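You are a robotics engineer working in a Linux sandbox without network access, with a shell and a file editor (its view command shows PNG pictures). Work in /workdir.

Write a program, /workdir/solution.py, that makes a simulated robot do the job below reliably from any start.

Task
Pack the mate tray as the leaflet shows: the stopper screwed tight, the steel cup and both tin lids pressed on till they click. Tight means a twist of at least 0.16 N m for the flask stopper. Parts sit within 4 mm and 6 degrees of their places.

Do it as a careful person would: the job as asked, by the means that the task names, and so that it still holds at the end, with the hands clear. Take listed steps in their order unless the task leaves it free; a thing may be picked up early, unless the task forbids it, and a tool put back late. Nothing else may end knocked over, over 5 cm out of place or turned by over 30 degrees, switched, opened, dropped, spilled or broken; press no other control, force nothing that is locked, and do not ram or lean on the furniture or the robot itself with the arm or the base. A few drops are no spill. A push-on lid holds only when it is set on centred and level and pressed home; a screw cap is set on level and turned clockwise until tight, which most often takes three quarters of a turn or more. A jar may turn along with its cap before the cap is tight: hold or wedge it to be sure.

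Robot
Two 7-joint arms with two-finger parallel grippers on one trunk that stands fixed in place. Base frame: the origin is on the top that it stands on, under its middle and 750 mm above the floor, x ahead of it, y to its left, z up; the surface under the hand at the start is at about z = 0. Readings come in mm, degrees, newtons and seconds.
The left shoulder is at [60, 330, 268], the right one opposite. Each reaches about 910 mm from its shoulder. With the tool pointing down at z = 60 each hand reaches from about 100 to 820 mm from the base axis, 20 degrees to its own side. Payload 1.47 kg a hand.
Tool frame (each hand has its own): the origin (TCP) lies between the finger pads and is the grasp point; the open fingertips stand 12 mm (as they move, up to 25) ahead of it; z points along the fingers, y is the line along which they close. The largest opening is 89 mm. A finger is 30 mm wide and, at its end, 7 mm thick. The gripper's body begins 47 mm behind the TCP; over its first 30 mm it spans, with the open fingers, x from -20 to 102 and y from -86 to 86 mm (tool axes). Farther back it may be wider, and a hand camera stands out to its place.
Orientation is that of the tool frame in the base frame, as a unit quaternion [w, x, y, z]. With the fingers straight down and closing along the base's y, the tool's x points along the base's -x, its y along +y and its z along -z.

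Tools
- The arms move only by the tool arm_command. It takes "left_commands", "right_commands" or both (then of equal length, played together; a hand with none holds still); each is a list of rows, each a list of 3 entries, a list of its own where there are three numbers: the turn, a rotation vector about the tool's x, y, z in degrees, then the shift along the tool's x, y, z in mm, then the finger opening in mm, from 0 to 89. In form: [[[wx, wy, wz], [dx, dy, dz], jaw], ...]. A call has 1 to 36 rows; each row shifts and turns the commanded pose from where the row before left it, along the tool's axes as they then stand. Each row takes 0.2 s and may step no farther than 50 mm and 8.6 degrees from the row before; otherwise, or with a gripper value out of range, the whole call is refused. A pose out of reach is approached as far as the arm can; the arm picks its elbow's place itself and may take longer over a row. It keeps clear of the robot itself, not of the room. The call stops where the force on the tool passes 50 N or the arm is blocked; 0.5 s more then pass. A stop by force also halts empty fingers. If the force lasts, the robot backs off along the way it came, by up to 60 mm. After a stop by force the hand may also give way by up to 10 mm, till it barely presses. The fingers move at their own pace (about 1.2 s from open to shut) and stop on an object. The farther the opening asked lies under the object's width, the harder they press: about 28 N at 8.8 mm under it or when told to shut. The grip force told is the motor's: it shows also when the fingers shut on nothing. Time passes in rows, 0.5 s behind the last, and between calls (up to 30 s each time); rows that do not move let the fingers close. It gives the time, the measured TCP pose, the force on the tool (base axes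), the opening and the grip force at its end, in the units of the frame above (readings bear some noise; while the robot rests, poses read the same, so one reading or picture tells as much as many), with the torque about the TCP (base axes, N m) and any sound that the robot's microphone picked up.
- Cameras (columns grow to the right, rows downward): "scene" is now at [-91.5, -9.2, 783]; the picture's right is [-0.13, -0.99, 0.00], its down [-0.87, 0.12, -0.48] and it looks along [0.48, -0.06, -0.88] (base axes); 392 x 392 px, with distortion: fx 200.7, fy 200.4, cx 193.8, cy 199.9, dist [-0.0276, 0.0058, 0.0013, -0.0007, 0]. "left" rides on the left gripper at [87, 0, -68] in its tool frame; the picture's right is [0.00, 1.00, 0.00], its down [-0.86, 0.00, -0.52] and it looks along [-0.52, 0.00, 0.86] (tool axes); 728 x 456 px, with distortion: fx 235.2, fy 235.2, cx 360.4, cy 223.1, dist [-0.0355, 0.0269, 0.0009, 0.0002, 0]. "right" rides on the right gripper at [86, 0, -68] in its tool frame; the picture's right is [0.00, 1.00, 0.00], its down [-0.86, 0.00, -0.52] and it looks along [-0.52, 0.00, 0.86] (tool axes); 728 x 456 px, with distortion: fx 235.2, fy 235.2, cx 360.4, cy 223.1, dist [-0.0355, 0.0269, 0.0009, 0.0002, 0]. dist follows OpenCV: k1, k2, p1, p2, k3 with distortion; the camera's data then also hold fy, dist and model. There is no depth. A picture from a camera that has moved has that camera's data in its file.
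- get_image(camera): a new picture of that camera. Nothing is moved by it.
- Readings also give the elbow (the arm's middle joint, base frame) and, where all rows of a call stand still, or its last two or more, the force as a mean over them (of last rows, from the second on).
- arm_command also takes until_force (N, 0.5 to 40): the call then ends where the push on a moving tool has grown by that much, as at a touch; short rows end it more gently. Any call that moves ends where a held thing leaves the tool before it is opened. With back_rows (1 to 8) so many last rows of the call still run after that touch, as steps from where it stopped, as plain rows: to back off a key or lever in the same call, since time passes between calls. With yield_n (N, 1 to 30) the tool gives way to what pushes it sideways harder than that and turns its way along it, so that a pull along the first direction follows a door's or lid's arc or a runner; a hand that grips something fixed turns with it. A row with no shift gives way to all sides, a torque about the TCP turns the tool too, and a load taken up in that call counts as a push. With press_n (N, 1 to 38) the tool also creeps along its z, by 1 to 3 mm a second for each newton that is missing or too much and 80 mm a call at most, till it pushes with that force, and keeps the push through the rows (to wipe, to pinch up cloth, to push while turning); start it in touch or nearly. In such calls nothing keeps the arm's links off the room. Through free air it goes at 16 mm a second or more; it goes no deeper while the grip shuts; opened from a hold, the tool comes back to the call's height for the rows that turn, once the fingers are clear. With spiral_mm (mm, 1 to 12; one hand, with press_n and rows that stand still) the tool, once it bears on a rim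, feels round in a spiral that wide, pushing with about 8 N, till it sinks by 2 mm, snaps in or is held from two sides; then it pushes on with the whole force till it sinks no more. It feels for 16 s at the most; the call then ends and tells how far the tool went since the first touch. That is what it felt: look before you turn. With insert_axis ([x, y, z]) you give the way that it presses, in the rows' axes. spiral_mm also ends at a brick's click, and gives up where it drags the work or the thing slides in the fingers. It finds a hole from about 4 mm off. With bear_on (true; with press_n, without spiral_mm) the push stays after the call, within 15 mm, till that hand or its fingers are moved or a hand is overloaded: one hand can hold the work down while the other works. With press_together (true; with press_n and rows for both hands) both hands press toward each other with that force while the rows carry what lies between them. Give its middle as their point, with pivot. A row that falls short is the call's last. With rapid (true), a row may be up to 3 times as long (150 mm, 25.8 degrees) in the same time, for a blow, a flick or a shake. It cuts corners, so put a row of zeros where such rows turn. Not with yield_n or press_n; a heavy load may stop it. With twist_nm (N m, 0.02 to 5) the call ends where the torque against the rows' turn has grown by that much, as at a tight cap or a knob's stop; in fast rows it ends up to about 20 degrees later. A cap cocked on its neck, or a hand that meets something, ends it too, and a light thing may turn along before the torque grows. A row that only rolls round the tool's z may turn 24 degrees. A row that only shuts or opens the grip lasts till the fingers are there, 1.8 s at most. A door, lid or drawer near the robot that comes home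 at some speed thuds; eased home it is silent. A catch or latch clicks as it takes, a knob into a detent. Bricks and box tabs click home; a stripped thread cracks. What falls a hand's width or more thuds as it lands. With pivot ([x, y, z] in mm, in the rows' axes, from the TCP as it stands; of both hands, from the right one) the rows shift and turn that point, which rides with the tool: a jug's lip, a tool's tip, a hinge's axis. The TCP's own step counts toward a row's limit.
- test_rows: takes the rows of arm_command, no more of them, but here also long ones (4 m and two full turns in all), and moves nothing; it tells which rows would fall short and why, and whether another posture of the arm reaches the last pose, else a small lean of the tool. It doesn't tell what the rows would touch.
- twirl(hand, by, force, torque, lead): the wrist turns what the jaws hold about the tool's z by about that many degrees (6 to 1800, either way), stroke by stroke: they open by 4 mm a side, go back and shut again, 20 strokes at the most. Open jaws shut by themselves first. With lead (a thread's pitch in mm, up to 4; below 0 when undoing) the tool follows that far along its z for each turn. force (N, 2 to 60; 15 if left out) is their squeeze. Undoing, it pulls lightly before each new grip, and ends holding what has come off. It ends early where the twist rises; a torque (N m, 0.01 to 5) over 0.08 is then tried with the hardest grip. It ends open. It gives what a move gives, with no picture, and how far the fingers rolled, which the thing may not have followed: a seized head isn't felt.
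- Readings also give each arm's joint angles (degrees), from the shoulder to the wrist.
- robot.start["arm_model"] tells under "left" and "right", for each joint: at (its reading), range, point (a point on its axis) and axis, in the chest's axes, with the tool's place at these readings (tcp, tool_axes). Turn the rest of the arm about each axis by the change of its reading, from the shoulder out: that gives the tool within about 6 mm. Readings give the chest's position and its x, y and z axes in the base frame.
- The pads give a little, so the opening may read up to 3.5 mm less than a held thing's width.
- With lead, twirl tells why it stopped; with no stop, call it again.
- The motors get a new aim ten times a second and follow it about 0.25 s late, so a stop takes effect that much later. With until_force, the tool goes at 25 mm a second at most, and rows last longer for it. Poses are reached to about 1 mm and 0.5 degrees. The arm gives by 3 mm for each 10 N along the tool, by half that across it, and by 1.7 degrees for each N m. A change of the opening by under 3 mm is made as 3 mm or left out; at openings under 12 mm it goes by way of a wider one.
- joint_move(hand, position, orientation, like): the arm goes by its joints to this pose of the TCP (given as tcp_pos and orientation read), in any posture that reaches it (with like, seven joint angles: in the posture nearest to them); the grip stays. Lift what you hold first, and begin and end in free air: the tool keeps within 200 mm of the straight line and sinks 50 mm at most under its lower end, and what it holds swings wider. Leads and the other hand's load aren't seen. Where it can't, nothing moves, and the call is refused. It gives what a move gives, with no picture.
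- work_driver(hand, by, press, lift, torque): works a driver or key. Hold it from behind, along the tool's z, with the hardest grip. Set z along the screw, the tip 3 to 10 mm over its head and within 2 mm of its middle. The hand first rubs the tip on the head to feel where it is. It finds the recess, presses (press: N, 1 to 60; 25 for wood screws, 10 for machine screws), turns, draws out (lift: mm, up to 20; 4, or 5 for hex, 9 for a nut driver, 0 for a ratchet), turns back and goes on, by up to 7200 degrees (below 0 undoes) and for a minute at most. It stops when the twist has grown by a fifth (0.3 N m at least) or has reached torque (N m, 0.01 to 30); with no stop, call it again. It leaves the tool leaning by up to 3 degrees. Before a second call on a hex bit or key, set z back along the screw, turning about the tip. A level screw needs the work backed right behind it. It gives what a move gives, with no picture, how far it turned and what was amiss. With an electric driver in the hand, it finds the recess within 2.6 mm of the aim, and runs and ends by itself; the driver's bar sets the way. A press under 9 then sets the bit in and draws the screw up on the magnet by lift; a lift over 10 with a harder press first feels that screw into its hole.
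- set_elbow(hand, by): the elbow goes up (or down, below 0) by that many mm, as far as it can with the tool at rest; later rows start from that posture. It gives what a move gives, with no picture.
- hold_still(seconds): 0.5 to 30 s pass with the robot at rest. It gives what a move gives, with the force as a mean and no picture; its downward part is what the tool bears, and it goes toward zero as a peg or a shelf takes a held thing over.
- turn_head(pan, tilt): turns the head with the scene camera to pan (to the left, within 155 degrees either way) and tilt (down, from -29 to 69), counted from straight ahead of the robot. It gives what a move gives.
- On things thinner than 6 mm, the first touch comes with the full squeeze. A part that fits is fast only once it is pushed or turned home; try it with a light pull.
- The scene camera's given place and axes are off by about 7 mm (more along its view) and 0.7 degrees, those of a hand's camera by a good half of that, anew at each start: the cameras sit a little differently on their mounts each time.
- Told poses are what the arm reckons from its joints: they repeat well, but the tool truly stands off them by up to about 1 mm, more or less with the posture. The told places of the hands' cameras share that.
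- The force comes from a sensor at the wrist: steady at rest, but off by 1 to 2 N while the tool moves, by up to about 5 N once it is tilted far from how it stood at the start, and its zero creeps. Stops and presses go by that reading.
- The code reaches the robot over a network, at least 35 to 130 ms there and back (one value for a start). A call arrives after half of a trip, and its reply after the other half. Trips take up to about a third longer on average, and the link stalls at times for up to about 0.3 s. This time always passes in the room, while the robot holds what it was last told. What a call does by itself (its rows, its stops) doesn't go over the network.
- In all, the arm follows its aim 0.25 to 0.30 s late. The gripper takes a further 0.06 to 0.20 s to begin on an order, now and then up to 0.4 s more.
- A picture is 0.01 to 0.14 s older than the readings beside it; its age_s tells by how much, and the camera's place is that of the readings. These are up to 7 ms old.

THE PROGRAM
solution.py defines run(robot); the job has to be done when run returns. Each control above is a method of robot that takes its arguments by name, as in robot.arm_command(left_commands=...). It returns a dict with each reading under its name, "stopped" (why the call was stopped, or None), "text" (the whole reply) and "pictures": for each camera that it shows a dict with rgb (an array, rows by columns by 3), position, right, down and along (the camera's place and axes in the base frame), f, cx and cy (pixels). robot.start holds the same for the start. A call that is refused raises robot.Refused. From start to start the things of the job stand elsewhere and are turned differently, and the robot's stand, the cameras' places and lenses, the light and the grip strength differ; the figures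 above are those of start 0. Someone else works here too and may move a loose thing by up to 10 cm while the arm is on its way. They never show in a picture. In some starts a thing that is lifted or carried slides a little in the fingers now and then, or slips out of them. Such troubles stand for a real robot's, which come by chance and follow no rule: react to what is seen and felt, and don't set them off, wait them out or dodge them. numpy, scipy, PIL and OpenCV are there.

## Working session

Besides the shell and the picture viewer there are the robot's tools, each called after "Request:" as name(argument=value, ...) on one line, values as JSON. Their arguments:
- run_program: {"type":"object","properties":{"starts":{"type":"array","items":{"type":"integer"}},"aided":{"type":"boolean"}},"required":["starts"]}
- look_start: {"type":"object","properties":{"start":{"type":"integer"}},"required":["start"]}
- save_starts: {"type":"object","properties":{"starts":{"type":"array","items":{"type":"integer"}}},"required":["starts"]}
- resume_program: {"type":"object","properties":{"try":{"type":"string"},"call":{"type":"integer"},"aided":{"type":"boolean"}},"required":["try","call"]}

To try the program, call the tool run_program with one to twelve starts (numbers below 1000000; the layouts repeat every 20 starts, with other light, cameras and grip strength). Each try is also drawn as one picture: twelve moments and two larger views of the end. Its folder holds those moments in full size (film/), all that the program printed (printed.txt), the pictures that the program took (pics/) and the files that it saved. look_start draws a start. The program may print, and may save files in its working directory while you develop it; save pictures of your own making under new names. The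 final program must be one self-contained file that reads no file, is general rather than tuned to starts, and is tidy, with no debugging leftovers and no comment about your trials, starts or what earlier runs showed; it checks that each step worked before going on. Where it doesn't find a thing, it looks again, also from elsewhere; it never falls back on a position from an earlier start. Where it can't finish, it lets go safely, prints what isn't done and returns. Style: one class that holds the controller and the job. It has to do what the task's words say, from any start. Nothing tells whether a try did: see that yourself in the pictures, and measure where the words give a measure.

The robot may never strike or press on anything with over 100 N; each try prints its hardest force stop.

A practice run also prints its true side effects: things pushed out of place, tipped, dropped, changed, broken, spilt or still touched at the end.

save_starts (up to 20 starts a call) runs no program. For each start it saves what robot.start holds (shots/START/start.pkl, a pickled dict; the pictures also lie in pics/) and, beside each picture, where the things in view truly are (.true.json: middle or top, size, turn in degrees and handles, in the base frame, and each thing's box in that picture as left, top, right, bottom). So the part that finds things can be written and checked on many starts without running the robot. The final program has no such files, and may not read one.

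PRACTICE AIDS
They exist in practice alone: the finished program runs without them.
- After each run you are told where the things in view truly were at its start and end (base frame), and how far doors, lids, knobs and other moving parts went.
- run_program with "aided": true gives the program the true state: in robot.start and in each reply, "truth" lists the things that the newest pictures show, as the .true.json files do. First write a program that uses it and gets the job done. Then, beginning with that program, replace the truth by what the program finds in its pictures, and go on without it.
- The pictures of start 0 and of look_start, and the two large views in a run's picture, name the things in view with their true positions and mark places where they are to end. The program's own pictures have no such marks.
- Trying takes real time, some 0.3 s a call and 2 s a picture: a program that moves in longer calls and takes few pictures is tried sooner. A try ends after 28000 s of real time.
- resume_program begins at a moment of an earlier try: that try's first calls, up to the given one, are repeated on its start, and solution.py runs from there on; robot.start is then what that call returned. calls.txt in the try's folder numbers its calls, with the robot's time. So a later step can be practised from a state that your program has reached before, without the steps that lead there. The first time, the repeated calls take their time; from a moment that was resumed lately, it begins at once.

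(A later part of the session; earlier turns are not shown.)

```bash
cd /workdir; awk '/^== pale divider/{f=1} /^== gourd/{f=0} f' runs/045_start110/log.txt | grep -av "measure \(flask\|sugar\|yerba\|gourd\|block\|stopper\|cup\)" | sed 's/stopped in row/row/; s/(right hand)//; s/{.until_force.: \([0-9]\)}/u\1/' | cut -c1-170 | awk 'NR>20' | head -130
```

```text
   #81 185.5 arm_c r 5  [223.2, 90.6, 119.3] F [-0.1, -0.1, -0.3] Tz 0.0 o 3.9   
   #82 186.9 arm_c r 4  [223.4, 90.1, 253.7] F [0.0, 0.1, -0.6] Tz 0.0 o 3.9   
   #83 189.3 joint r   [338.2, -146.8, 253.4] F [0.0, 0.1, -0.5] Tz -0.01 o 3.9   [33, -28, 0, 139, 0, 69, -55]
  held pale divider look 20 moved [-0.0, -0.6, -0.0, 0.4, -0.0, -0.2] True vs truth ([0.3, 0.3, 0.1], 0)
  measure tray look 20 moved [1.3, 1.8, 0.0, -0.0, 0.0, 0.0] seen 379 share 0.93 vs truth ([0.4, -2.2, 0.0], 0)
   #86 197.9 arm_c r 29 u5 [340.7, -147.9, 108.5] F [0.0, 0.0, -0.5] Tz 0.0 o 3.9   
  held pale divider look 21 moved [-0.0, 0.3, 0.0, 0.2, 0.0, -0.0] True vs truth ([0.4, 0.1, 0.2], 0)
  measure tray look 21 moved [-0.6, 0.2, 0.0, 0.0, -0.0, 0.1] seen 291 share 0.93 vs truth ([0.7, -1.6, 0.0], 0)
   #89 200.1 joint r   [340.2, -148.4, 104.1] F [0.1, 0.2, -0.2] Tz 0.0 o 3.9   [32, -14, 1, 155, 0, 39, -55]
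   #90 202.9 arm_c r 12 {'until_force': 5, 'yield_n': 1} [340.4, -147.5, 93.7] F [0.0, 0.5, -0.4] Tz 0.0 o 3.9 row 12 : touch  
  short by 32.4 pale divider False [0.02, 0.0, 0.0]
   #91 204.0 arm_c r 2  [340.5, -147.8, 109.9] F [0.1, -0.1, -0.5] Tz -0.01 o 3.9   
  held pale divider look 22 moved [-0.0, -0.2, -0.0, 0.0, -0.0, -0.0] True vs truth ([0.2, 0.3, -0.1], 0)
  measure tray look 22 moved [0.3, -0.1, -0.0, -0.0, 0.0, -0.0] seen 292 share 0.93 vs truth ([0.6, -1.9, 0.0], 0)
   #94 206.2 joint r   [340.5, -149.5, 104.5] F [0.2, 0.3, -0.2] Tz 0.0 o 3.9   [32, -14, 1, 155, 0, 39, -55]
   #95 208.9 arm_c r 12 {'until_force': 5, 'yield_n': 1} [341.0, -149.0, 95.6] F [0.3, 0.3, 0.0] Tz 0.01 o 3.9 row 11 : touch  
  short by 34.3 pale divider False [-0.04, 0.02, 0.01]
   #96 209.9 arm_c r 2  [340.8, -149.3, 109.2] F [0.2, 0.0, -0.6] Tz 0.0 o 3.9   
  held pale divider look 23 moved [-0.0, -0.1, -0.0, 0.0, 0.0, -0.0] True vs truth ([0.4, 0.3, 0.8], 0)
  measure tray look 23 moved [-0.1, -0.1, 0.0, -0.0, -0.0, -0.0] seen 294 share 0.93 vs truth ([0.5, -1.8, 0.0], 0)
   #99 212.1 joint r   [340.4, -147.5, 104.0] F [0.2, 0.0, -0.5] Tz -0.01 o 3.9   [32, -14, 1, 155, 0, 39, -55]
   #100 215.1 arm_c r 12 {'until_force': 5, 'yield_n': 1} [340.4, -147.2, 89.4] F [-0.1, 0.1, -0.4] Tz 0.0 o 3.9   
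   #101 218.2 arm_c r 18 u3 [340.6, -147.1, 61.6] F [-0.4, 0.2, 0.6] Tz 0.03 o 3.9 row 12 : touch  
  short by 0.3 pale divider True [0.03, 0.02, 0.03]
   #102 219.3 arm_c r 2  [340.3, -147.6, 60.9] F [0.2, 0.9, 6.4] Tz 0.02 o 3.9   
   #103 220.3 arm_c r 2  [340.2, -147.6, 61.7] F [-0.2, 0.7, -0.4] Tz -0.01 o 3.9   
   #104 221.4 arm_c r 1  [341.2, -147.8, 61.7] F [0.0, 0.2, 0.1] Tz 0.0 o 12.9   
   #105 222.8 arm_c r 4  [340.7, -147.8, 122.2] F [0.2, 0.2, -0.2] Tz -0.01 o 12.9   
  measure pale divider look 24 moved [0.0, 0.5, 0.0, -0.0, 0.0, -0.1] seen 118 share 0.83 vs truth ([0.4, -0.8, 0.0], 0)
== blue divider 223.9
KEEP blue divider call 107
  PLAN blue divider left cost 4.9 lean 0 grip 0 [262.  85.   6.]
   #108 225.5 arm_c r 3  [340.9, -148.7, 225.1] F [0.0, 0.2, -0.3] Tz -0.01 o 12.9   
   #109 228.9 joint r   [331.5, -610.2, 283.7] F [-0.1, 0.2, -0.2] Tz -0.01 o 12.9   [-44, -17, -1, 126, 0, 71, -27]
   #110 231.2 joint r   [-192.8, -689.7, 334.5] F [-0.1, 0.0, -0.3] Tz -0.01 o 12.9   [-120, -8, -5, 108, -1, 80, 0]
   #111 234.6 joint l   [363.0, 560.6, 285.5] F [0.3, 0.1, 0.0] Tz 0.0 o 88.8   [-34, -19, -3, 126, 0, 72, 0]
   #112 237.1 joint l   [260.5, 85.2, 225.1] F [0.3, 0.3, -0.1] Tz 0.01 o 88.8   [49, -30, 1, 145, 1, 65, -1]
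   #115 242.3 joint l   [261.7, 84.2, 224.7] F [0.4, 0.2, 0.0] Tz 0.01 o 88.8   [51, -30, -1, 145, 0, 65, -120]
   #118 249.1 joint l   [261.7, 85.0, 224.7] F [0.1, 0.2, 0.0] Tz 0.0 o 88.8   [52, -30, -2, 145, -1, 65, 121]
  measure blue divider look 27 moved [-0.3, -0.2, 0.0, 0.0, -0.0, 0.1] seen 509 share 0.84 vs truth ([-0.6, -1.0, -0.0], 0)
   #121 254.5 joint l   [258.4, 62.1, 225.1] F [0.4, 0.3, 0.0] Tz 0.01 o 88.8   [54, -26, -1, 143, 0, 64, -43]
  measure blue divider look 28 moved [0.0, -0.1, 0.0, -0.0, -0.0, -0.0] seen 146 share 0.95 vs truth ([-0.7, -1.0, -0.0], 0)
   #124 260.8 arm_c l 22 u5 [258.7, 62.1, 119.7] F [0.3, 0.3, -0.3] Tz 0.0 o 21.6   
  measure blue divider look 29 moved [0.0, -0.5, 0.0, -0.0, -0.0, 0.1] seen 136 share 0.83 vs truth ([-1.2, -1.0, 0.0], 0)
   #127 262.9 joint l   [257.7, 62.2, 118.7] F [0.3, 0.2, -0.2] Tz 0.0 o 21.6   [54, -16, 0, 154, 0, 43, -43]
   #128 265.9 arm_c l 12 u5 [258.0, 62.0, 59.2] F [0.4, 0.3, 0.0] Tz 0.01 o 21.6   
  measure blue divider look 30 moved [-0.0, -0.2, 0.0, 0.0, -0.0, 0.0] seen 134 share 0.89 vs truth ([-1.4, -0.9, 0.0], 0)
   #131 268.6 arm_c l 1  [258.0, 62.1, 59.1] F [0.5, 0.3, 0.2] Tz 0.0 o 3.9   
   #132 270.2 arm_c l 5  [257.9, 62.1, 119.2] F [0.5, 0.5, -0.1] Tz 0.01 o 3.9   
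   #133 271.7 arm_c l 4  [257.7, 62.0, 253.5] F [0.5, 0.2, 0.1] Tz 0.01 o 3.9   
   #134 274.1 joint l   [316.8, -148.6, 253.0] F [0.2, 0.4, -0.4] Tz 0.0 o 3.9   [60, 13, 2, 96, 0, 70, -120]
  held blue divider look 31 moved [0.1, 0.4, -0.0, 0.1, 0.1, -0.0] True vs truth ([-1.4, -0.7, 5.8], 0)
  measure tray look 31 moved [-0.4, -2.0, 0.0, -0.0, -0.0, -0.2] seen 390 share 0.89 vs truth ([-1.5, -0.3, 0.0], 0)
   #137 281.4 arm_c l 27 u5 [314.4, -148.2, 118.3] F [0.3, 0.5, -0.1] Tz 0.01 o 3.9   
  held blue divider look 32 moved [-0.0, -0.4, -0.0, 0.1, -0.1, 0.1] True vs truth ([-1.8, -0.2, 5.3], 0)
  measure tray look 32 moved [-0.3, 0.4, 0.0, -0.0, -0.0, 0.0] seen 318 share 0.95 vs truth ([-1.0, 0.0, 0.0], 0)
   #140 283.6 joint l   [315.7, -147.7, 113.9] F [0.5, -0.1, 0.0] Tz 0.01 o 3.9   [62, 21, 0, 109, 0, 50, -120]
   #141 286.6 arm_c l 12 {'until_force': 5, 'yield_n': 1} [315.9, -147.2, 100.1] F [0.7, 0.5, -0.1] Tz 0.01 o 3.9   
   #142 289.0 arm_c l 21 u3 [315.6, -147.0, 76.1] F [0.6, -0.2, -3.3] Tz 0.01 o 3.9 row 9 (left hand): touch  
   #143 290.0 arm_c l 2  [315.3, -146.0, 74.2] F [2.8, -0.5, 3.0] Tz 0.02 o 3.9   
   #144 291.1 arm_c l 2  [314.8, -146.3, 75.7] F [0.1, 1.0, -3.6] Tz 0.06 o 3.9   
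   #145 292.2 arm_c l 14 u3 [315.2, -148.1, 75.0] F [0.0, -0.6, -1.2] Tz 0.11 o 3.9 row 2 (left hand): touch  
  short by 13.9 blue divider False [-0.07, -0.04, 0.11]
   #146 293.8 arm_c l 5  [315.7, -147.0, 119.1] F [0.7, 0.4, -0.2] Tz 0.01 o 3.9   
  held blue divider look 33 moved [-0.1, 0.1, 0.0, -0.0, -0.0, -0.0] True vs truth ([-1.4, 0.3, 5.0], 0)
  measure tray look 33 moved [-1.5, -0.1, 0.0, -0.0, -0.0, -0.1] seen 324 share 0.98 vs truth ([-1.1, -0.5, 0.0], 0)
  SLIDE blue divider [1.3 0.4 5.8] tilt 7 call 149
   #149 295.9 joint l   [316.4, -145.3, 114.1] F [0.1, 0.2, -0.3] Tz 0.01 o 3.9   [60, 21, 1, 109, -1, 50, -120]
   #150 299.0 arm_c l 12 {'until_force': 5, 'yield_n': 1} [316.4, -146.2, 99.4] F [0.6, 0.4, -0.1] Tz 0.0 o 3.9   
   #151 300.7 arm_c l 21 u3 [316.9, -146.5, 91.5] F [0.1, 0.4, 0.3] Tz 0.04 o 3.9 row 5 (left hand): touch  
  short by 30.4 blue divider False [-0.07, -0.04, 0.04]
   #152 301.9 arm_c l 3  [316.7, -145.8, 119.2] F [0.3, 0.3, -0.4] Tz 0.0 o 3.9   
  held blue divider look 34 moved [0.0, 0.3, 0.0, -0.0, -0.0, -0.0] True vs truth ([-0.3, -0.2, 5.8], 'tilt 0/7')
  measure tray look 34 moved [-0.5, -0.8, -0.0, -0.0, -0.0, 0.1] seen 331 share 0.97 vs truth ([-0.9, 0.0, 0.0], 0)
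   #155 304.1 joint l   [313.4, -145.4, 114.5] F [0.4, 0.1, -0.2] Tz 0.01 o 3.9   [60, 21, 2, 110, -1, 50, -119]
   #156 307.1 arm_c l 12 {'until_force': 5, 'yield_n': 1} [313.5, -145.6, 99.5] F [0.4, 0.2, -0.4] Tz 0.01 o 3.9   
   #157 308.6 arm_c l 21 u3 [314.1, -146.2, 94.9] F [0.4, 0.1, -0.1] Tz 0.01 o 3.9 row 5 (left hand): touch  
  short by 33.8 blue divider False [-0.01, 0.05, 0.01]
   #158 309.9 arm_c l 3  [313.3, -145.5, 118.7] F [0.5, 0.4, -0.4] Tz 0.0 o 3.9   
  held blue divider look 35 moved [0.0, -0.2, -0.0, -0.1, 0.0, -0.0] True vs truth ([-0.7, -0.1, 5.4], 'tilt 0/7')
  measure tray look 35 moved [0.2, 0.0, -0.0, -0.0, -0.0, -0.0] seen 316 share 0.96 vs truth ([-0.9, -0.2, 0.0], 0)
   #161 312.0 joint l   [314.9, -144.7, 114.2] F [0.4, 0.3, -0.4] Tz 0.0 o 3.9   [59, 21, 3, 110, -1, 50, -119]
   #162 315.0 arm_c l 12 {'until_force': 5, 'yield_n': 1} [314.3, -144.8, 99.2] F [0.4, 0.1, -0.2] Tz -0.02 o 3.9   
   #163 316.5 arm_c l 21 u3 [314.6, -145.2, 94.4] F [0.1, 0.3, 0.3] Tz -0.01 o 3.9 row 4 (left hand): touch  
  short by 33.3 blue divider False [-0.02, 0.1, -0.01]
   #164 317.8 arm_c l 3  [314.3, -144.7, 119.5] F [0.3, 0.3, -0.1] Tz 0.0 o 3.9   
  held blue divider look 36 moved [-0.0, 0.0, -0.0, 0.1, -0.1, -0.1] True vs truth ([0.3, -0.2, 6.0], 'tilt 0/8')
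  measure tray look 36 moved [0.0, 0.2, 0.0, -0.0, 0.0, -0.0] seen 318 share 0.92 vs truth ([-0.7, -0.3, 0.0], 0)
   #167 319.9 joint l   [315.2, -147.3, 113.9] F [0.5, 0.2, -0.3] Tz 0.0 o 3.9   [58, 21, 4, 109, -2, 50, -119]
   #168 321.4 arm_c l 12 {'until_force': 5, 'yield_n': 1} [315.5, -147.2, 113.1] F [0.5, 0.0, 0.6] Tz 0.0 o 3.9 row 5 (left hand): touch  
  short by 52.0 blue divider False [-0.04, 0.07, 0.0]
   #169 322.4 arm_c l 2  [315.5, -147.4, 124.6] F [0.6, 0.4, -0.1] Tz -0.01 o 3.9   
  held blue divider look 37 moved [0.0, -0.1, -0.0, 0.0, -0.0, 0.0] True vs truth ([-0.3, -0.1, -0.1], 'tilt 0/7')
  measure tray look 37 moved [0.1, -0.1, -0.0, 0.0, 0.0, 0.1] seen 328 share 0.92 vs truth ([-0.8, -0.4, 0.0], 0)
   #172 324.6 joint l   [317.4, -145.9, 119.9] F [0.4, 0.4, -0.4] Tz 0.0 o 3.9   [58, 20, 4, 109, -2, 51, -119]
   #173 327.6 arm_c l 12 {'until_force': 5, 'yield_n': 1} [317.1, -146.2, 105.7] F [0.5, 0.1, -0.2] Tz 0.01 o 3.9   
   #174 329.1 arm_c l 21 u3 [317.7, -146.3, 100.4] F [0.8, 0.4, -0.5] Tz 0.0 o 3.9 row 4 (left hand): touch  
  short by 33.3 blue divider False [-0.05, 0.04, 0.0]
  SHIFT pale divider [339.0, -146.0, 31.0] -92.0 -> [339.0, -145.0, 56.0] -92.0 tilt 1
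   #175 330.3 arm_c l 3  [317.6, -145.8, 125.3] F [2.4, 0.3, -0.8] Tz 0.0 o 3.9   
  held blue divider look 38 moved [0.1, 0.1, 0.0, 0.0, -0.0, 0.0] True vs truth ([-0.7, -0.3, -0.6], 'tilt 0/7')
  measure tray look 38 moved [0.1, -0.0, -0.0, 0.0, 0.0, -0.0] seen 339 share 0.86 vs truth ([-0.8, -0.4, 0.0], 0)
  SHIFT pale divider [338.0, -145.0, 56.0] -92.0 -> [335.0, -146.0, 51.0] -91.0 tilt 0
   #178 332.5 joint l   [313.8, -146.0, 120.3] F [4.2, 0.5, 0.5] Tz 0.01 o 3.9   [58, 20, 5, 110, -3, 50, -118]
  SHIFT pale divider [335.0, -146.0, 51.0] -91.0 -> [335.0, -146.0, 40.0] -91.0 tilt 1
   #179 335.7 arm_c l 12 {'until_force': 5, 'yield_n': 1} [313.2, -146.9, 109.4] F [1.5, 0.8, -0.5] Tz 0.01 o 3.9 row 12 (left hand): touch  
  short by 42.3 blue divider False [-0.03, -0.03, 0.01]
  SHIFT pale divider [335.0, -146.0, 40.0] -91.0 -> [336.0, -145.0, 31.0] -91.0 tilt 0
   #180 336.7 arm_c l 2  [313.2, -146.6, 125.5] F [0.2, 0.3, -0.2] Tz 0.0 o 3.9   
  held blue divider look 39 moved [0.0, 0.0, -0.0, -0.1, -0.0, 0.0] True vs truth ([-0.3, -0.0, -0.7], 'tilt 1/7')
  measure tray look 39 moved [-0.4, -2.8, -0.0, 0.0, 0.0, 0.7] seen 340 share 0.94 vs truth ([-0.5, 0.0, 0.0], 0)
   #183 338.9 joint l   [315.8, -146.1, 120.3] F [0.6, 0.2, 0.1] Tz 0.01 o 3.9   [57, 20, 5, 109, -2, 51, -118]
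   #184 341.9 arm_c l 12 {'until_force': 5, 'yield_n': 1} [315.5, -146.3, 106.2] F [0.4, 0.5, 0.0] Tz 0.0 o 3.9   
   #185 343.3 arm_c l 21 u3 [315.1, -146.1, 100.2] F [0.3, 0.3, 0.0] Tz 0.01 o 3.9 row 4 (left hand): touch  
  short by 33.1 blue divider False [-0.03, 0.05, 0.01]
   #186 344.6 arm_c l 3  [315.7, -146.1, 125.1] F [0.3, 0.4, -0.2] Tz 0.01 o 3.9   
  held blue divider look 40 moved [0.0, 0.0, 0.0, -0.0, -0.1, 0.0] True vs truth ([-0.3, -0.2, -0.9], 'tilt 0/7')
  measure tray look 40 moved [-0.1, -0.1, 0.0, -0.0, -0.0, 0.0] seen 340 share 0.94 vs truth ([-1.7, 0.1, 0.0], 0)
   #189 346.8 joint l   [308.0, -145.5, 121.0] F [0.4, 0.4, 0.1] Tz 0.0 o 3.9   [57, 20, 6, 110, -3, 50, -117]
   #190 349.8 arm_c l 12 {'until_force': 5, 'yield_n': 1} [308.0, -145.8, 105.4] F [0.3, 0.3, -0.4] Tz 0.0 o 3.9   
   #191 351.6 arm_c l 21 u3 [308.6, -145.5, 94.8] F [0.4, 0.7, 0.6] Tz 0.0 o 3.9 row 6 (left hand): touch  
   #192 352.6 arm_c l 2  [308.7, -145.0, 94.7] F [1.8, 0.1, 8.2] Tz 0.0 o 3.9   
   #193 353.6 arm_c l 2  [308.4, -145.2, 94.8] F [0.5, 0.0, 0.8] Tz 0.01 o 3.9   
   #194 354.6 arm_c l 17 u3 [308.4, -145.1, 94.8] F [0.3, 0.6, 0.9] Tz -0.02 o 3.9 row 2 (left hand): touch  
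  short by 27.7 blue divider False [-0.01, 0.1, -0.02]
   #195 356.1 arm_c l 4  [308.2, -146.1, 125.7] F [0.8, 0.3, 0.0] Tz 0.0 o 3.9   
TROUBLE blue divider the blue divider doesn't go into the tray
KEEP recover195 call 195
   #196 356.9 joint l   [308.0, -145.9, 125.2] F [0.5, 0.4, -0.2] Tz 0.0 o 3.9   [56, 19, 7, 110, -3, 51, -117]
   #197 357.8 arm_c l 1  [308.1, -146.0, 125.3] F [0.5, 0.5, -0.3] Tz 0.0 o 3.9   
```

```bash
cd /workdir && wc -l src/*.py && cat src/1_geometry.py src/2_things.py
```

```text
  181 src/1_geometry.py
  267 src/2_things.py
  110 src/3_arms.py
  161 src/4_seeing.py
  209 src/5_finding.py
  618 src/6_robot.py
  416 src/7_job.py
 1962 total
"""Packs the mate tray as its leaflet shows.

The parts are found by their colours and measured by fitting their edges in the
hand cameras' pictures. Lengths are in mm and angles in degrees; a pose is a
4 x 4 matrix, and a part's origin lies in the middle of its foot.
"""
from contextlib import suppress
from functools import lru_cache
from itertools import product
from types import SimpleNamespace as Record

import cv2
import numpy as np
from scipy.optimize import least_squares
from scipy.spatial.transform import Rotation


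# ---------------------------------------------------------------- geometry

def pose(x=0.0, y=0.0, z=0.0, rx=0.0, ry=0.0, rz=0.0):
    """The pose with this shift and this rotation vector."""
    matrix = np.eye(4)
    matrix[:3, :3] = cv2.Rodrigues(np.radians([rx, ry, rz], dtype=float))[0]
    matrix[:3, 3] = x, y, z
    return matrix


def apply(matrix, points):
    return np.asarray(points, float) @ matrix[:3, :3].T + matrix[:3, 3]


def inverse(matrix):
    return np.linalg.inv(matrix)


def turn_of(matrix):
    return Rotation.from_matrix(matrix[:3, :3]).as_rotvec(degrees=True)


def yaw_of(matrix):
    return np.degrees(np.arctan2(matrix[1, 0], matrix[0, 0]))


def lean_of(matrix):
    return np.degrees(np.arccos(np.clip(matrix[2, 2], -1, 1)))


def wrap(angle, period=360.0):
    return (angle + period / 2) % period - period / 2


def gap_between(first, second):
    """The level distance between two poses."""
    return np.linalg.norm(first[:2, 3] - second[:2, 3])


def box(x0, x1, y0, y1, z0, z1):
    """A solid is: whether it is round, its middle, and its half sizes."""
    return [0, (x0 + x1) / 2, (y0 + y1) / 2, (z0 + z1) / 2,
            abs(x1 - x0) / 2, abs(y1 - y0) / 2, abs(z1 - z0) / 2]


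def drum(radius, z0, z1):
    return [1, 0, 0, (z0 + z1) / 2, radius, radius, (z1 - z0) / 2]


def dot(first, second):
    return np.einsum("...i,...i", first, second)


def distance_to(solids, points):
    """The signed distance from each point to the nearest of the solids."""
    offset = np.abs(points.T[:, None] - solids.T[1:4, :, None])
    over, is_round = offset - solids.T[4:7, :, None], solids[:, 0] > 0
    over[0, is_round] = np.hypot(*offset[:2, is_round]) - solids[is_round, 4:5]
    over[1, is_round] = -1e3
    return (np.linalg.norm(np.maximum(over, 0), axis=0) + np.minimum(over.max(0), 0)).min(0)


def hidden_by(solids, eye, points, grow):
    """Which sight lines from the eye to the points pass through the solids."""
    start, half = (eye - solids[:, 1:4]).T[..., None], solids.T[4:7, :, None] + grow
    ray = (points - eye + 1e-9).T.copy()[:, None]
    first, second = (-half - start) / ray, (half - start) / ray
    enter, leave = np.minimum(first, second).max(0), np.maximum(first, second).min(0)
    square = (ray[:2] ** 2).sum(0)
    nearest = -(start[:2] * ray[:2]).sum(0) / square
    chord = nearest ** 2 - ((start[:2] ** 2).sum(0) - half[0] ** 2) / square
    chord = np.where(solids[:, :1] > 0, np.sqrt(np.maximum(chord, 0)), np.inf)
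    enter, leave = np.maximum(enter, nearest - chord), np.minimum(leave, nearest + chord)
    return ((enter < leave) & (enter < 1) & (leave > 0)).any(0)


def skin_of(solids, pitch):
    """Points all over the solids' surfaces."""
    points = []
    for is_round, *numbers in solids:
        middle, half = np.array(numbers[:3]), np.array(numbers[3:])
        axes = [np.linspace(-1, 1, int(np.ceil(2 * h / pitch)) + 1) for h in half]
        unit = np.stack(np.meshgrid(*axes), -1).reshape(-1, 3)
        unit = unit[np.abs(unit).max(1) > 0.999]
        if is_round:
            radius = np.maximum(np.hypot(unit[:, 0], unit[:, 1]), 1e-9)
            unit[:, :2] *= (np.abs(unit[:, :2]).max(1) / radius)[:, None]
        points.append(middle + unit * half)
    return np.vstack(points)


def line(start, end, pitch=3.0):
    """An edge is a list of points, each with the edge's direction there."""
    start, end = np.array(start, float), np.array(end, float)
    length = np.linalg.norm(end - start)
    count = max(int(length / pitch), 1)
    points = start + np.outer((np.arange(count) + 0.5) / count, end - start)
    return np.c_[points, np.tile((end - start) / length, (count, 1))]


def loop(*corners):
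    return np.vstack([line(a, b) for a, b in zip(corners, corners[1:] + corners[:1])])


def frame(x0, x1, y0, y1, z):
    return loop((x0, y0, z), (x1, y0, z), (x1, y1, z), (x0, y1, z))


def ring(radius, z, x=0.0, y=0.0):
    angle = np.linspace(0, 2 * np.pi, max(int(2.2 * radius), 20), endpoint=False)
    cos, sin, zero = np.cos(angle), np.sin(angle), 0 * angle
    return np.c_[x + radius * cos, y + radius * sin, z + zero, -sin, cos, zero]


def patch(radius, z0, z1, first, last):
    """The outline of a label on a drum, between two angles."""
    rim = [(radius * np.cos(angle), radius * np.sin(angle)) for angle in np.radians(np.linspace(first, last, 14))]
    return loop(*[(x, y, z0) for x, y in rim], *[(x, y, z1) for x, y in reversed(rim)])


def flank_edges(flank, eye):
    """The two outlines of a drum's flank (radius, lowest z, highest z), as seen from the eye."""
    radius, low, high = flank
    share = radius / max(np.hypot(eye[0], eye[1]), 1e-6)
    if share > 0.97:
        return []
    angles = np.arctan2(eye[1], eye[0]) + np.arccos(share) * np.array([-1, 1])
    return [line((x, y, low), (x, y, high)) for x, y in zip(radius * np.cos(angles), radius * np.sin(angles))]


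def belly_edges(belly, eye):
    """The outline of an ellipsoid (radius, half height, middle, lowest z, highest z), as seen from the eye."""
    radius, half, middle, low, high = belly
    stretch = np.array([radius, radius, half])
    toward = (eye - (0, 0, middle)) / stretch
    distance = np.linalg.norm(toward)
    circle = ring(radius, 0) @ np.kron(np.eye(2), np.linalg.svd([toward])[2][::-1])
    points = (circle[:, :3] / radius * np.sqrt(1 - distance ** -2) + toward / distance ** 2) * stretch + (0, 0, middle)
    return [np.c_[points, circle[:, 3:] * stretch / radius][(points[:, 2] > low) & (points[:, 2] < high)]]


def hollow_edges(hollow, eye):
    """What the eye sees of a cap from below: its mouth, its floor through the mouth, and an outer edge."""
    radius, depth, outer = hollow
    floor = ring(radius, depth)
    floor[:, :3] += (eye - floor[:, :3]) * depth / (depth - eye[2])
    return [ring(radius, 0.2), floor[np.hypot(floor[:, 0], floor[:, 1]) < radius - 3], outer]


def project(lens, camera, points):
    """The pixels at which a camera at this pose shows the points."""
    local = camera[:3, :3].T @ points.reshape(-1, 3).T - (camera[:3, 3] @ camera[:3, :3])[:, None]
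    x, y = np.clip(local[:2] / np.maximum(local[2], 1e-3), -9, 9).reshape(2, *points.shape[:-1])
    fx, fy, cx, cy, k1, k2, p1, p2, k3 = lens
    square = x * x + y * y
    gain = 1 + square * (k1 + square * (k2 + square * k3))
    return np.stack([fx * (x * gain + 2 * p1 * x * y + p2 * (square + 2 * x * x)) + cx,
                     fy * (y * gain + p1 * (square + 2 * y * y) + 2 * p2 * x * y) + cy], -1)


def sample(image, pixels):
    """The image's values at a two-dimensional array of pixels; zero outside of it."""
    return cv2.remap(image, np.clip(pixels, -9, 9999).astype(np.float32), None, cv2.INTER_LINEAR)


# ---------------------------------------------------------------- the things

def shape(solids, edges=(), flanks=(), spots=None, repeat=0, pitch=12.0, hollow=None, **more):
    """A thing's model.

    solids: what it takes up; edges, flanks: the lines that a picture shows of it;
    spots: for each of its colours, points that show it; repeat: the turn after
    which it looks the same, 0 for a round thing; hollow: a cap's inside.
    """
    solids = np.array(solids, float)
    low, high = (solids[:, 1:4] - solids[:, 4:]).min(0), (solids[:, 1:4] + solids[:, 4:]).max(0)
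    return Record(solids=solids, skin=skin_of(solids, pitch), low=low, high=high, middle=(low + high) / 2,
                  edges=list(edges), flanks=flanks, hollow=hollow, repeat=repeat,
                  spots={colour: np.vstack(points) for colour, points in (spots or {}).items()}, **more)


def dots(radius, z, up=1.0, out=0.0, count=8, x=0.0):
    """A circle of spots; each is a point and the way that it faces."""
    angle = np.linspace(0, 2 * np.pi, count, endpoint=False)
    cos, sin, one = np.cos(angle), np.sin(angle), np.ones(count)
    return np.c_[x + radius * cos, radius * sin, z * one, out * cos, out * sin, up * one]


def girdle(radius, *heights, count=8, x=0.0):
    return np.vstack([dots(radius, z, 0, 1, count, x) for z in heights])


def grid(xs, ys, z, facing=(0, 0, 1)):
    return np.array([(x, y, z, *facing) for x in xs for y in ys], float)


def fence(x, y, z, up=0.0):
    """Spots that face outward from the four sides of a rectangle."""
    shares = np.array([-0.8, 0, 0.8])
    return np.vstack([spots for side in (-1, 1) for spots in (grid([side * x], shares * y, z, (side, 0, up)),
                                                              grid(shares * x, [side * y], z, (0, side, up)))])


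def ground(radius):
    return [dots(radius + 10, 0, 0.3, 1, 12)]


def tray_shape():
    return shape(
        [box(-88, 88, -72, 72, 0, 8), box(-88, -78, -72, 72, 0, 44), box(46, 88, -72, 72, 0, 44),
         box(-88, 88, -72, -62, 0, 44), box(-88, 88, 62, 72, 0, 44)],
        [frame(-87.9, 87.9, -71.9, 71.9, 44), frame(-78, 46, -62, 62, 44),
         ring(6.7, 44, 73, 32), ring(6.7, 44, 73, -32)],
        spots={"cherry": [grid((-82, 82), (-66, 0, 66), 44), grid((-40, 0, 40), (-66, 66), 44), fence(88, 72, 10)],
               "table": [fence(98, 82, 0, 0.3)]}, repeat=360)


def divider_shape(colour, notched, grip_x):
    faces = [loop((-66, y, 2), (-66, y, 41), (-61, y, 46), (61, y, 46), (66, y, 41), (66, y, 2),
                  (64, y, 0), (-64, y, 0)) for y in (-2, 2)]
    notch = [line((x, y, 23), (x, y, notched), 1.5) for x in (-2.4, 2.4) for y in (-2, 2)]
    ends = [line((side * x, -1.6, z), (side * x, 1.6, z), 0.5) for x, z in ((61, 46), (66, 41), (66, 2))
            for side in (-1, 1)]
    return shape([box(-66, 66, -2, 2, 0, 41), box(-61, 61, -2, 2, 0, 46)], faces + notch + ends,
                 spots={colour: [grid((-60, -36, -12, 12, 36, 60), [2 * side], z, (0, side, 0))
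                                 for side in (-1, 1) for z in (5, 23, 40)]},
                 repeat=180, width=4, grip=(grip_x, 53), jaw=22, pinches=[(46, x) for x in (-62, -51, -40, 40, 51, 62)])


def tin_shape(colour, filling):
    labels = girdle(28.6, 54, 66, count=24)
    return shape([drum(28.5, 0, 78), drum(25.5, 78, 87)],
                 [ring(25.5, 87.3), ring(23.55, 87.7), ring(28.6, 77.8), ring(28.6, 0.4),
                  patch(28.6, 51.3, 68.6, 37, 143), patch(28.6, 51.3, 68.6, -143, -37)],
                 [(28.5, 2, 77)],
                 {colour: [girdle(28.5, 4, 24, 46, 74), dots(20, 0, -1), labels[np.abs(labels[:, 4]) < 0.55]],
                  filling: [dots(12, 86, 1, 0, 5)], "label": [labels[np.abs(labels[:, 4]) > 0.65]],
                  "table": ground(28.5)},
                 repeat=180, width=57, grip=(0, 80), jaw=80, pinches=[(57, 30)])


def lid_shape(colour):
    return shape([drum(28.4, 0, 12), drum(8, 12, 26)],
                 [ring(27.8, 12.1), ring(7.9, 25.1), ring(28.3, 0.2)],
                 spots={colour: [dots(23, 12, count=12), dots(4, 26, count=3), dots(23, 2, -1, count=12)],
                        "table": ground(28.4)},
                 hollow=(26.2, 10, ring(27.8, 12.1)),
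                 width=16, grip=(0, 40), jaw=40, pinches=[(57, -2)])


def leaflet_shape():
    face = [grid(xs, [-96 + 0.577 * z], z, (0, -0.87, 0.5))
            for xs, z in (((-200, -130, -60, 0, 60, 130, 200), 7), ((-203, -90, 10, 203), 50), ((-203, 203), 110))]
    beside = [grid((-200, -130, -60, 0, 60, 130, 200), [-108], 0),
              *(grid([222 * side], (-90, -50), 0, (side, -1, 0.3)) for side in (-1, 1))]
    steps = [0, 7, 14, *range(22, 287, 22)]
    return shape([box(-210, 210, -96 + 0.577 * low, 96, 0, high) for low, high in zip(steps, steps[1:])],
                 spots={"white": face, "table": beside}, repeat=360)


def parked_arm_shape(side):
    return shape([box(-50, 50, 0, 110 * side, 215, 430), box(-65, 60, -50, 50, 300, 650),
                  box(-40, 110, -100, 100, 490, 650), box(100, 560, -90, 90, 320, 700)], repeat=360, pitch=30)


SHAPES = {
    "tray": tray_shape(),
    "pale divider": divider_shape("pale", 46, 0),
    "blue divider": divider_shape("blue", 0, -23),
    "gourd": shape([drum(20.5, 0, 10), drum(25, 10, 58), drum(27.5, 18, 52), drum(29, 28, 42), drum(24, 58, 75)],
                   [ring(24, 75.7), ring(20.3, 75.3), ring(24.1, 62.3), ring(20.3, 0)],
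                   [(28.8, 49.5, 32.3, 2, 60)],
                   {"orange": [girdle(25, 14), girdle(28.8, 32), girdle(26.5, 50), dots(12, 0, -1)],
                    "black": [dots(12, 75, count=5)], "table": ground(29)},
                   width=48, grip=(0, 81), jaw=76, pinches=[(58, 30)]),
    "sugar tin": tin_shape("red", "white"),
    "yerba tin": tin_shape("green", "leaf"),
    "sugar lid": lid_shape("red"),
    "yerba lid": lid_shape("green"),
    "flask": shape([drum(29, 0, 129), drum(24, 129, 152)],
                   [ring(24, 151.8), ring(29.1, 128), ring(29.1, 1), ring(15.4, 150.2)],
                   [(29, 3, 127)],
                   {"teal": [girdle(29, 5, 45, 85, 123), dots(20, 0, -1)],
                    "white": [dots(19.5, 152)], "table": ground(29)},
                   width=58, grip=(0, 132), jaw=82, pinches=[(58, 35), (58, 62), (58, 95)]),
    "stopper": shape([drum(14.3, 0, 12), drum(18.6, 12, 27.5)],
                     [ring(18.6, 26.6), ring(8.1, 28.4), ring(14.3, 0.5), ring(18.6, 12.5)],
                     spots={"black": [dots(14, 27), girdle(18.6, 20), girdle(14.3, 3), dots(10, 0, -1)],
                            "red": [dots(3, 28, count=4)], "table": ground(18.6)},
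                     width=38, grip=(0, 38), jaw=62, pinches=[(29, -4)]),
    "cup": shape([drum(27.2, 0, 34)], [ring(26.7, 35)], [(27.1, 1, 33)],
                 {"steel": [dots(22, 35, count=12), dots(9, 35, count=4), dots(22, 0, -1, count=12)],
                  "table": ground(27.2)},
                 hollow=(24.3, 33, ring(27.5, 0)), width=55, grip=(0, 36), jaw=80, pinches=[(55, -3)]),
    "brush": shape([drum(6, 0, 41), drum(1.5, 41, 72), drum(6.2, 72, 128)],
                   [ring(6.4, 126.6), ring(6.4, 74), ring(6.2, 39.4), ring(5.9, 2)],
                   [(6.5, 74, 126), (6, 2, 40)],
                   {"yellow": [girdle(3, 78, 93, 108, 123, count=4)], "steel": [girdle(3, 6, 20, 34, count=4)]},
                   width=13, grip=(0, 112), jaw=36, pinches=[(12, 5), (12, 26), (12, 42), (13, 87), (13, 115)]),
    "straw": shape([drum(5.8, 0, 41), drum(3.5, 41, 140), drum(6, 102, 120), box(-4, 4, -8, 3, 140, 159)],
                   [ring(5.7, 119.3), ring(5.6, 102), ring(5.6, 39.6), ring(5.5, 1)],
                   [(5.8, 103, 119), (3.25, 42, 101), (3.4, 121, 132), (5.6, 1, 39)],
                   {"brass": [girdle(3, 104, 111, 118, count=4)],
                    "steel": [girdle(3, 4, 20, 36, count=4), girdle(1, 48, 65, 82, 99, 123, 135, count=4)]},
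                   repeat=360, width=12, grip=(0, 120), jaw=36,
                   pinches=[(12, 5), (12, 26), (12, 42), (7, 66), (12, 111)]),
    "block": shape([box(-50, 50, -25, 25, 0, 40)], [frame(-50, 50, -25, 25, 40)],
                   spots={"cherry": [grid((-44, -8, 8, 44), (-19, 19), 40), fence(50, 25, 10)],
                          "table": [fence(60, 35, 0, 0.3)]}, repeat=360),
    "stand": shape([box(-55, 55, -34, 34, 0, 6)]
                   + [box(-55, 55, y - 3.1, y + 3.1, 0, 17) for y in (-26, -14, 14, 26)],
                   [frame(-55, 55, y - 3.1, y + 3.1, 17) for y in (-26, -14, 14, 26)]
                   + [frame(-55, 55, -34, 34, z) for z in (0.5, 6)],
                   spots={"shaded": [grid((-48, -16, 16, 48), (-28, 0, 28), 12)], "table": [fence(66, 45, 0, 0.3)]},
                   repeat=360),
    "leaflet": leaflet_shape(),
    "carton": shape([box(-65, 65, -30, 30, 0, 105)],
                    spots={"carton": [grid((-58, -20, 20, 58), (-23, 23), 105), fence(65, 30, 12), fence(65, 30, 92)],
                           "table": [fence(75, 40, 0, 0.3)]}, repeat=180),
    "mast": shape([drum(52, 0, 60), box(-70, 25, -25, 25, 0, 130), box(-110, 5, -20, 20, 0, 600)],
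                  repeat=360),
    "left base": shape([drum(64, 0, 12), drum(50, 0, 330), box(-85, 0, -22, 22, 0, 60)], repeat=360),
    "left arm": parked_arm_shape(-1),
    "right arm": parked_arm_shape(1),
    "wall": shape([box(-900, 900, 0, 20, 0, 600)], repeat=360, pitch=300),
}
SHAPES["right base"] = SHAPES["left base"]

# The leaflet's steps: each part, what takes it, its place there, and how deep it goes in.
STEPS = {
    "pale divider": ("tray", pose(-16, 0, 8), 36),
    "blue divider": ("tray", pose(-16, 0, 8, rz=90), 46),
    "gourd": ("tray", pose(-48, -32, 8), 46),
    "sugar tin": ("tray", pose(16, -32, 8), 46),
    "yerba tin": ("tray", pose(16, 32, 8), 46),
    "sugar lid": ("sugar tin", pose(z=78), 10),
    "yerba lid": ("yerba tin", pose(z=78), 10),
    "flask": ("tray", pose(-48, 32, 8), 46),
    "stopper": ("flask", pose(z=140), 12),
    "cup": ("flask", pose(z=137), 32),
    "brush": ("tray", pose(73, 32, 8), 36),
    "straw": ("tray", pose(73, -32, 8), 36),
}

# The parts that can't stand alone, and their places in their holders.
HOLDERS = {
    "pale divider": ("stand", pose(0, -20, 6), 11),
    "blue divider": ("stand", pose(0, 20, 6), 11),
    "brush": ("block", pose(27, 0, 6), 34),
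    "straw": ("block", pose(-27, 0, 6), 34),
}

# What is to be found on the table; large things come first, so that they aren't taken for small ones.
LOOSE = ("leaflet", "tray", "carton", "flask", "sugar tin", "yerba tin", "gourd", "block", "stand",
         "sugar lid", "yerba lid", "stopper", "cup")

# How far over its place a part may come to rest before it is fastened.
SEATED = {"sugar lid": 6, "yerba lid": 6, "stopper": 10.5, "cup": 8}

# For fallen parts: how the tool may be tilted, and how far its fingertips may reach past the part's middle.
FLAT_BITES = (0, 24), (0, 12), (0, 5), (0, 1.5)
ROUND_BITES = (0, 12), (0, 3.5), (-15, 12), (15, 12), (-30, 12), (30, 12)


def finger_reach(opening):
    """How far the fingertips stand ahead of the TCP."""
    return np.interp(opening, (0, 16, 38, 57, 70, 80, 89), (25, 25.3, 24, 21.5, 18.5, 15.3, 12))


@lru_cache(maxsize=None)
def gripper_shape(opening):
    """Fingers, links, body and camera in the tool's frame; the camera comes last."""
    tip, half = finger_reach(opening), opening / 2
    elbow_y, elbow_z = np.interp(opening, (0, 57, 89), (52, 77, 87)), np.interp(opening, (0, 57, 89), (-36, -52, -68))
    solids = []
    for side in (-1, 1):
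        solids += [box(-15.5, 15.5, side * half, side * (half + 7), tip - 42, tip),
                   box(-9, 9, side * half, side * (half + 14), tip - 42, tip - 8),
                   box(-15, 15, side * half, side * (half + 19), tip - 58, tip - 38),
                   box(-8, 8, side * half, side * (half + elbow_y + 19) / 2, tip - 60, (tip - 38 + elbow_z) / 2 + 3),
                   box(-8, 8, side * half, side * elbow_y, elbow_z - 20, elbow_z + 6)]
    return shape(solids + [box(-22, 22, -54, 54, -80, -47), box(-38, 38, -54, 54, -200, -80),
                           box(-60, -30, -22, 22, -122, -76), box(30, 104, -23, 23, -125, -60)], repeat=360)


def room_around(model, place, others, most=30.0):
    """The least distance from a shape to the other (shape, pose) pairs; below zero where they overlap."""
    skin = apply(place, model.skin)
    for other, where in others:
        local = apply(inverse(where), skin)
        if np.maximum(local.min(0) - other.high, other.low - local.max(0)).max() < most:
            most = min(most, distance_to(other.solids, local).min(),
                       distance_to(model.solids, apply(inverse(place) @ where, other.skin)).min())
    return most


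def grips_of(name, tilt):
    """The tool's poses for holding a part from above, in the part's frame."""
    model = SHAPES[name]
    tip, (x, z) = finger_reach(model.width), model.grip
    return [pose(rz=yaw) @ pose(x, 0, z - tip + abs(tilt) / 10, ry=tilt) @ DOWN
            @ pose(np.clip(tilt / 3, -9, 9), 0, -tip) for yaw in range(0, 360, 180 if "divider" in name else 15)]


def righted(name, place):
    """A part's pose once it is gripped from above: the fingers stand a leaning divider up."""
    if "divider" not in name or lean_of(place) > 35:
        return place
    return place @ pose(z=42, rx=-np.degrees(np.arctan2(place[2, 1], place[2, 2]))) @ pose(z=-42)


def heading_of(name, place):
    """The direction in which a fallen part lies."""
    x, y, _ = place[:3, 0 if "divider" in name else 2]
    return np.degrees(np.arctan2(y, x))


def pinches_of(name, place):
    """The tool's poses for picking up a fallen part, in the part's frame, each with its width and its bite."""
    flat = "divider" in name
    sag = 23 * abs(place[2, 2]) - 0.5 if flat else 0  # how far a divider's lower edge lies under its middle
    for width, along in SHAPES[name].pinches:
        point = apply(place, (along, 0, 23) if flat else (0, 0, along))
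        for turn in range(0, 360, 180 if flat or abs(place[2, 2]) < 0.98 else 15):
            level = pose(rz=heading_of(name, place) + turn)
            span = np.abs(level[:3, 1] @ place[:3, 1:3]) @ (4, width) if flat else width
            for tilt, depth in FLAT_BITES if flat else ROUND_BITES:
                tool = pose(*point) @ level @ pose(ry=tilt) @ DOWN
                bite = min((point[2] - 0.2 - 15.5 * abs(tool[2, 0])) / -tool[2, 2], depth)
                if bite > max(sag, 0):
                    yield inverse(place) @ tool @ pose(z=bite - finger_reach(span)), span, bite - sag
```

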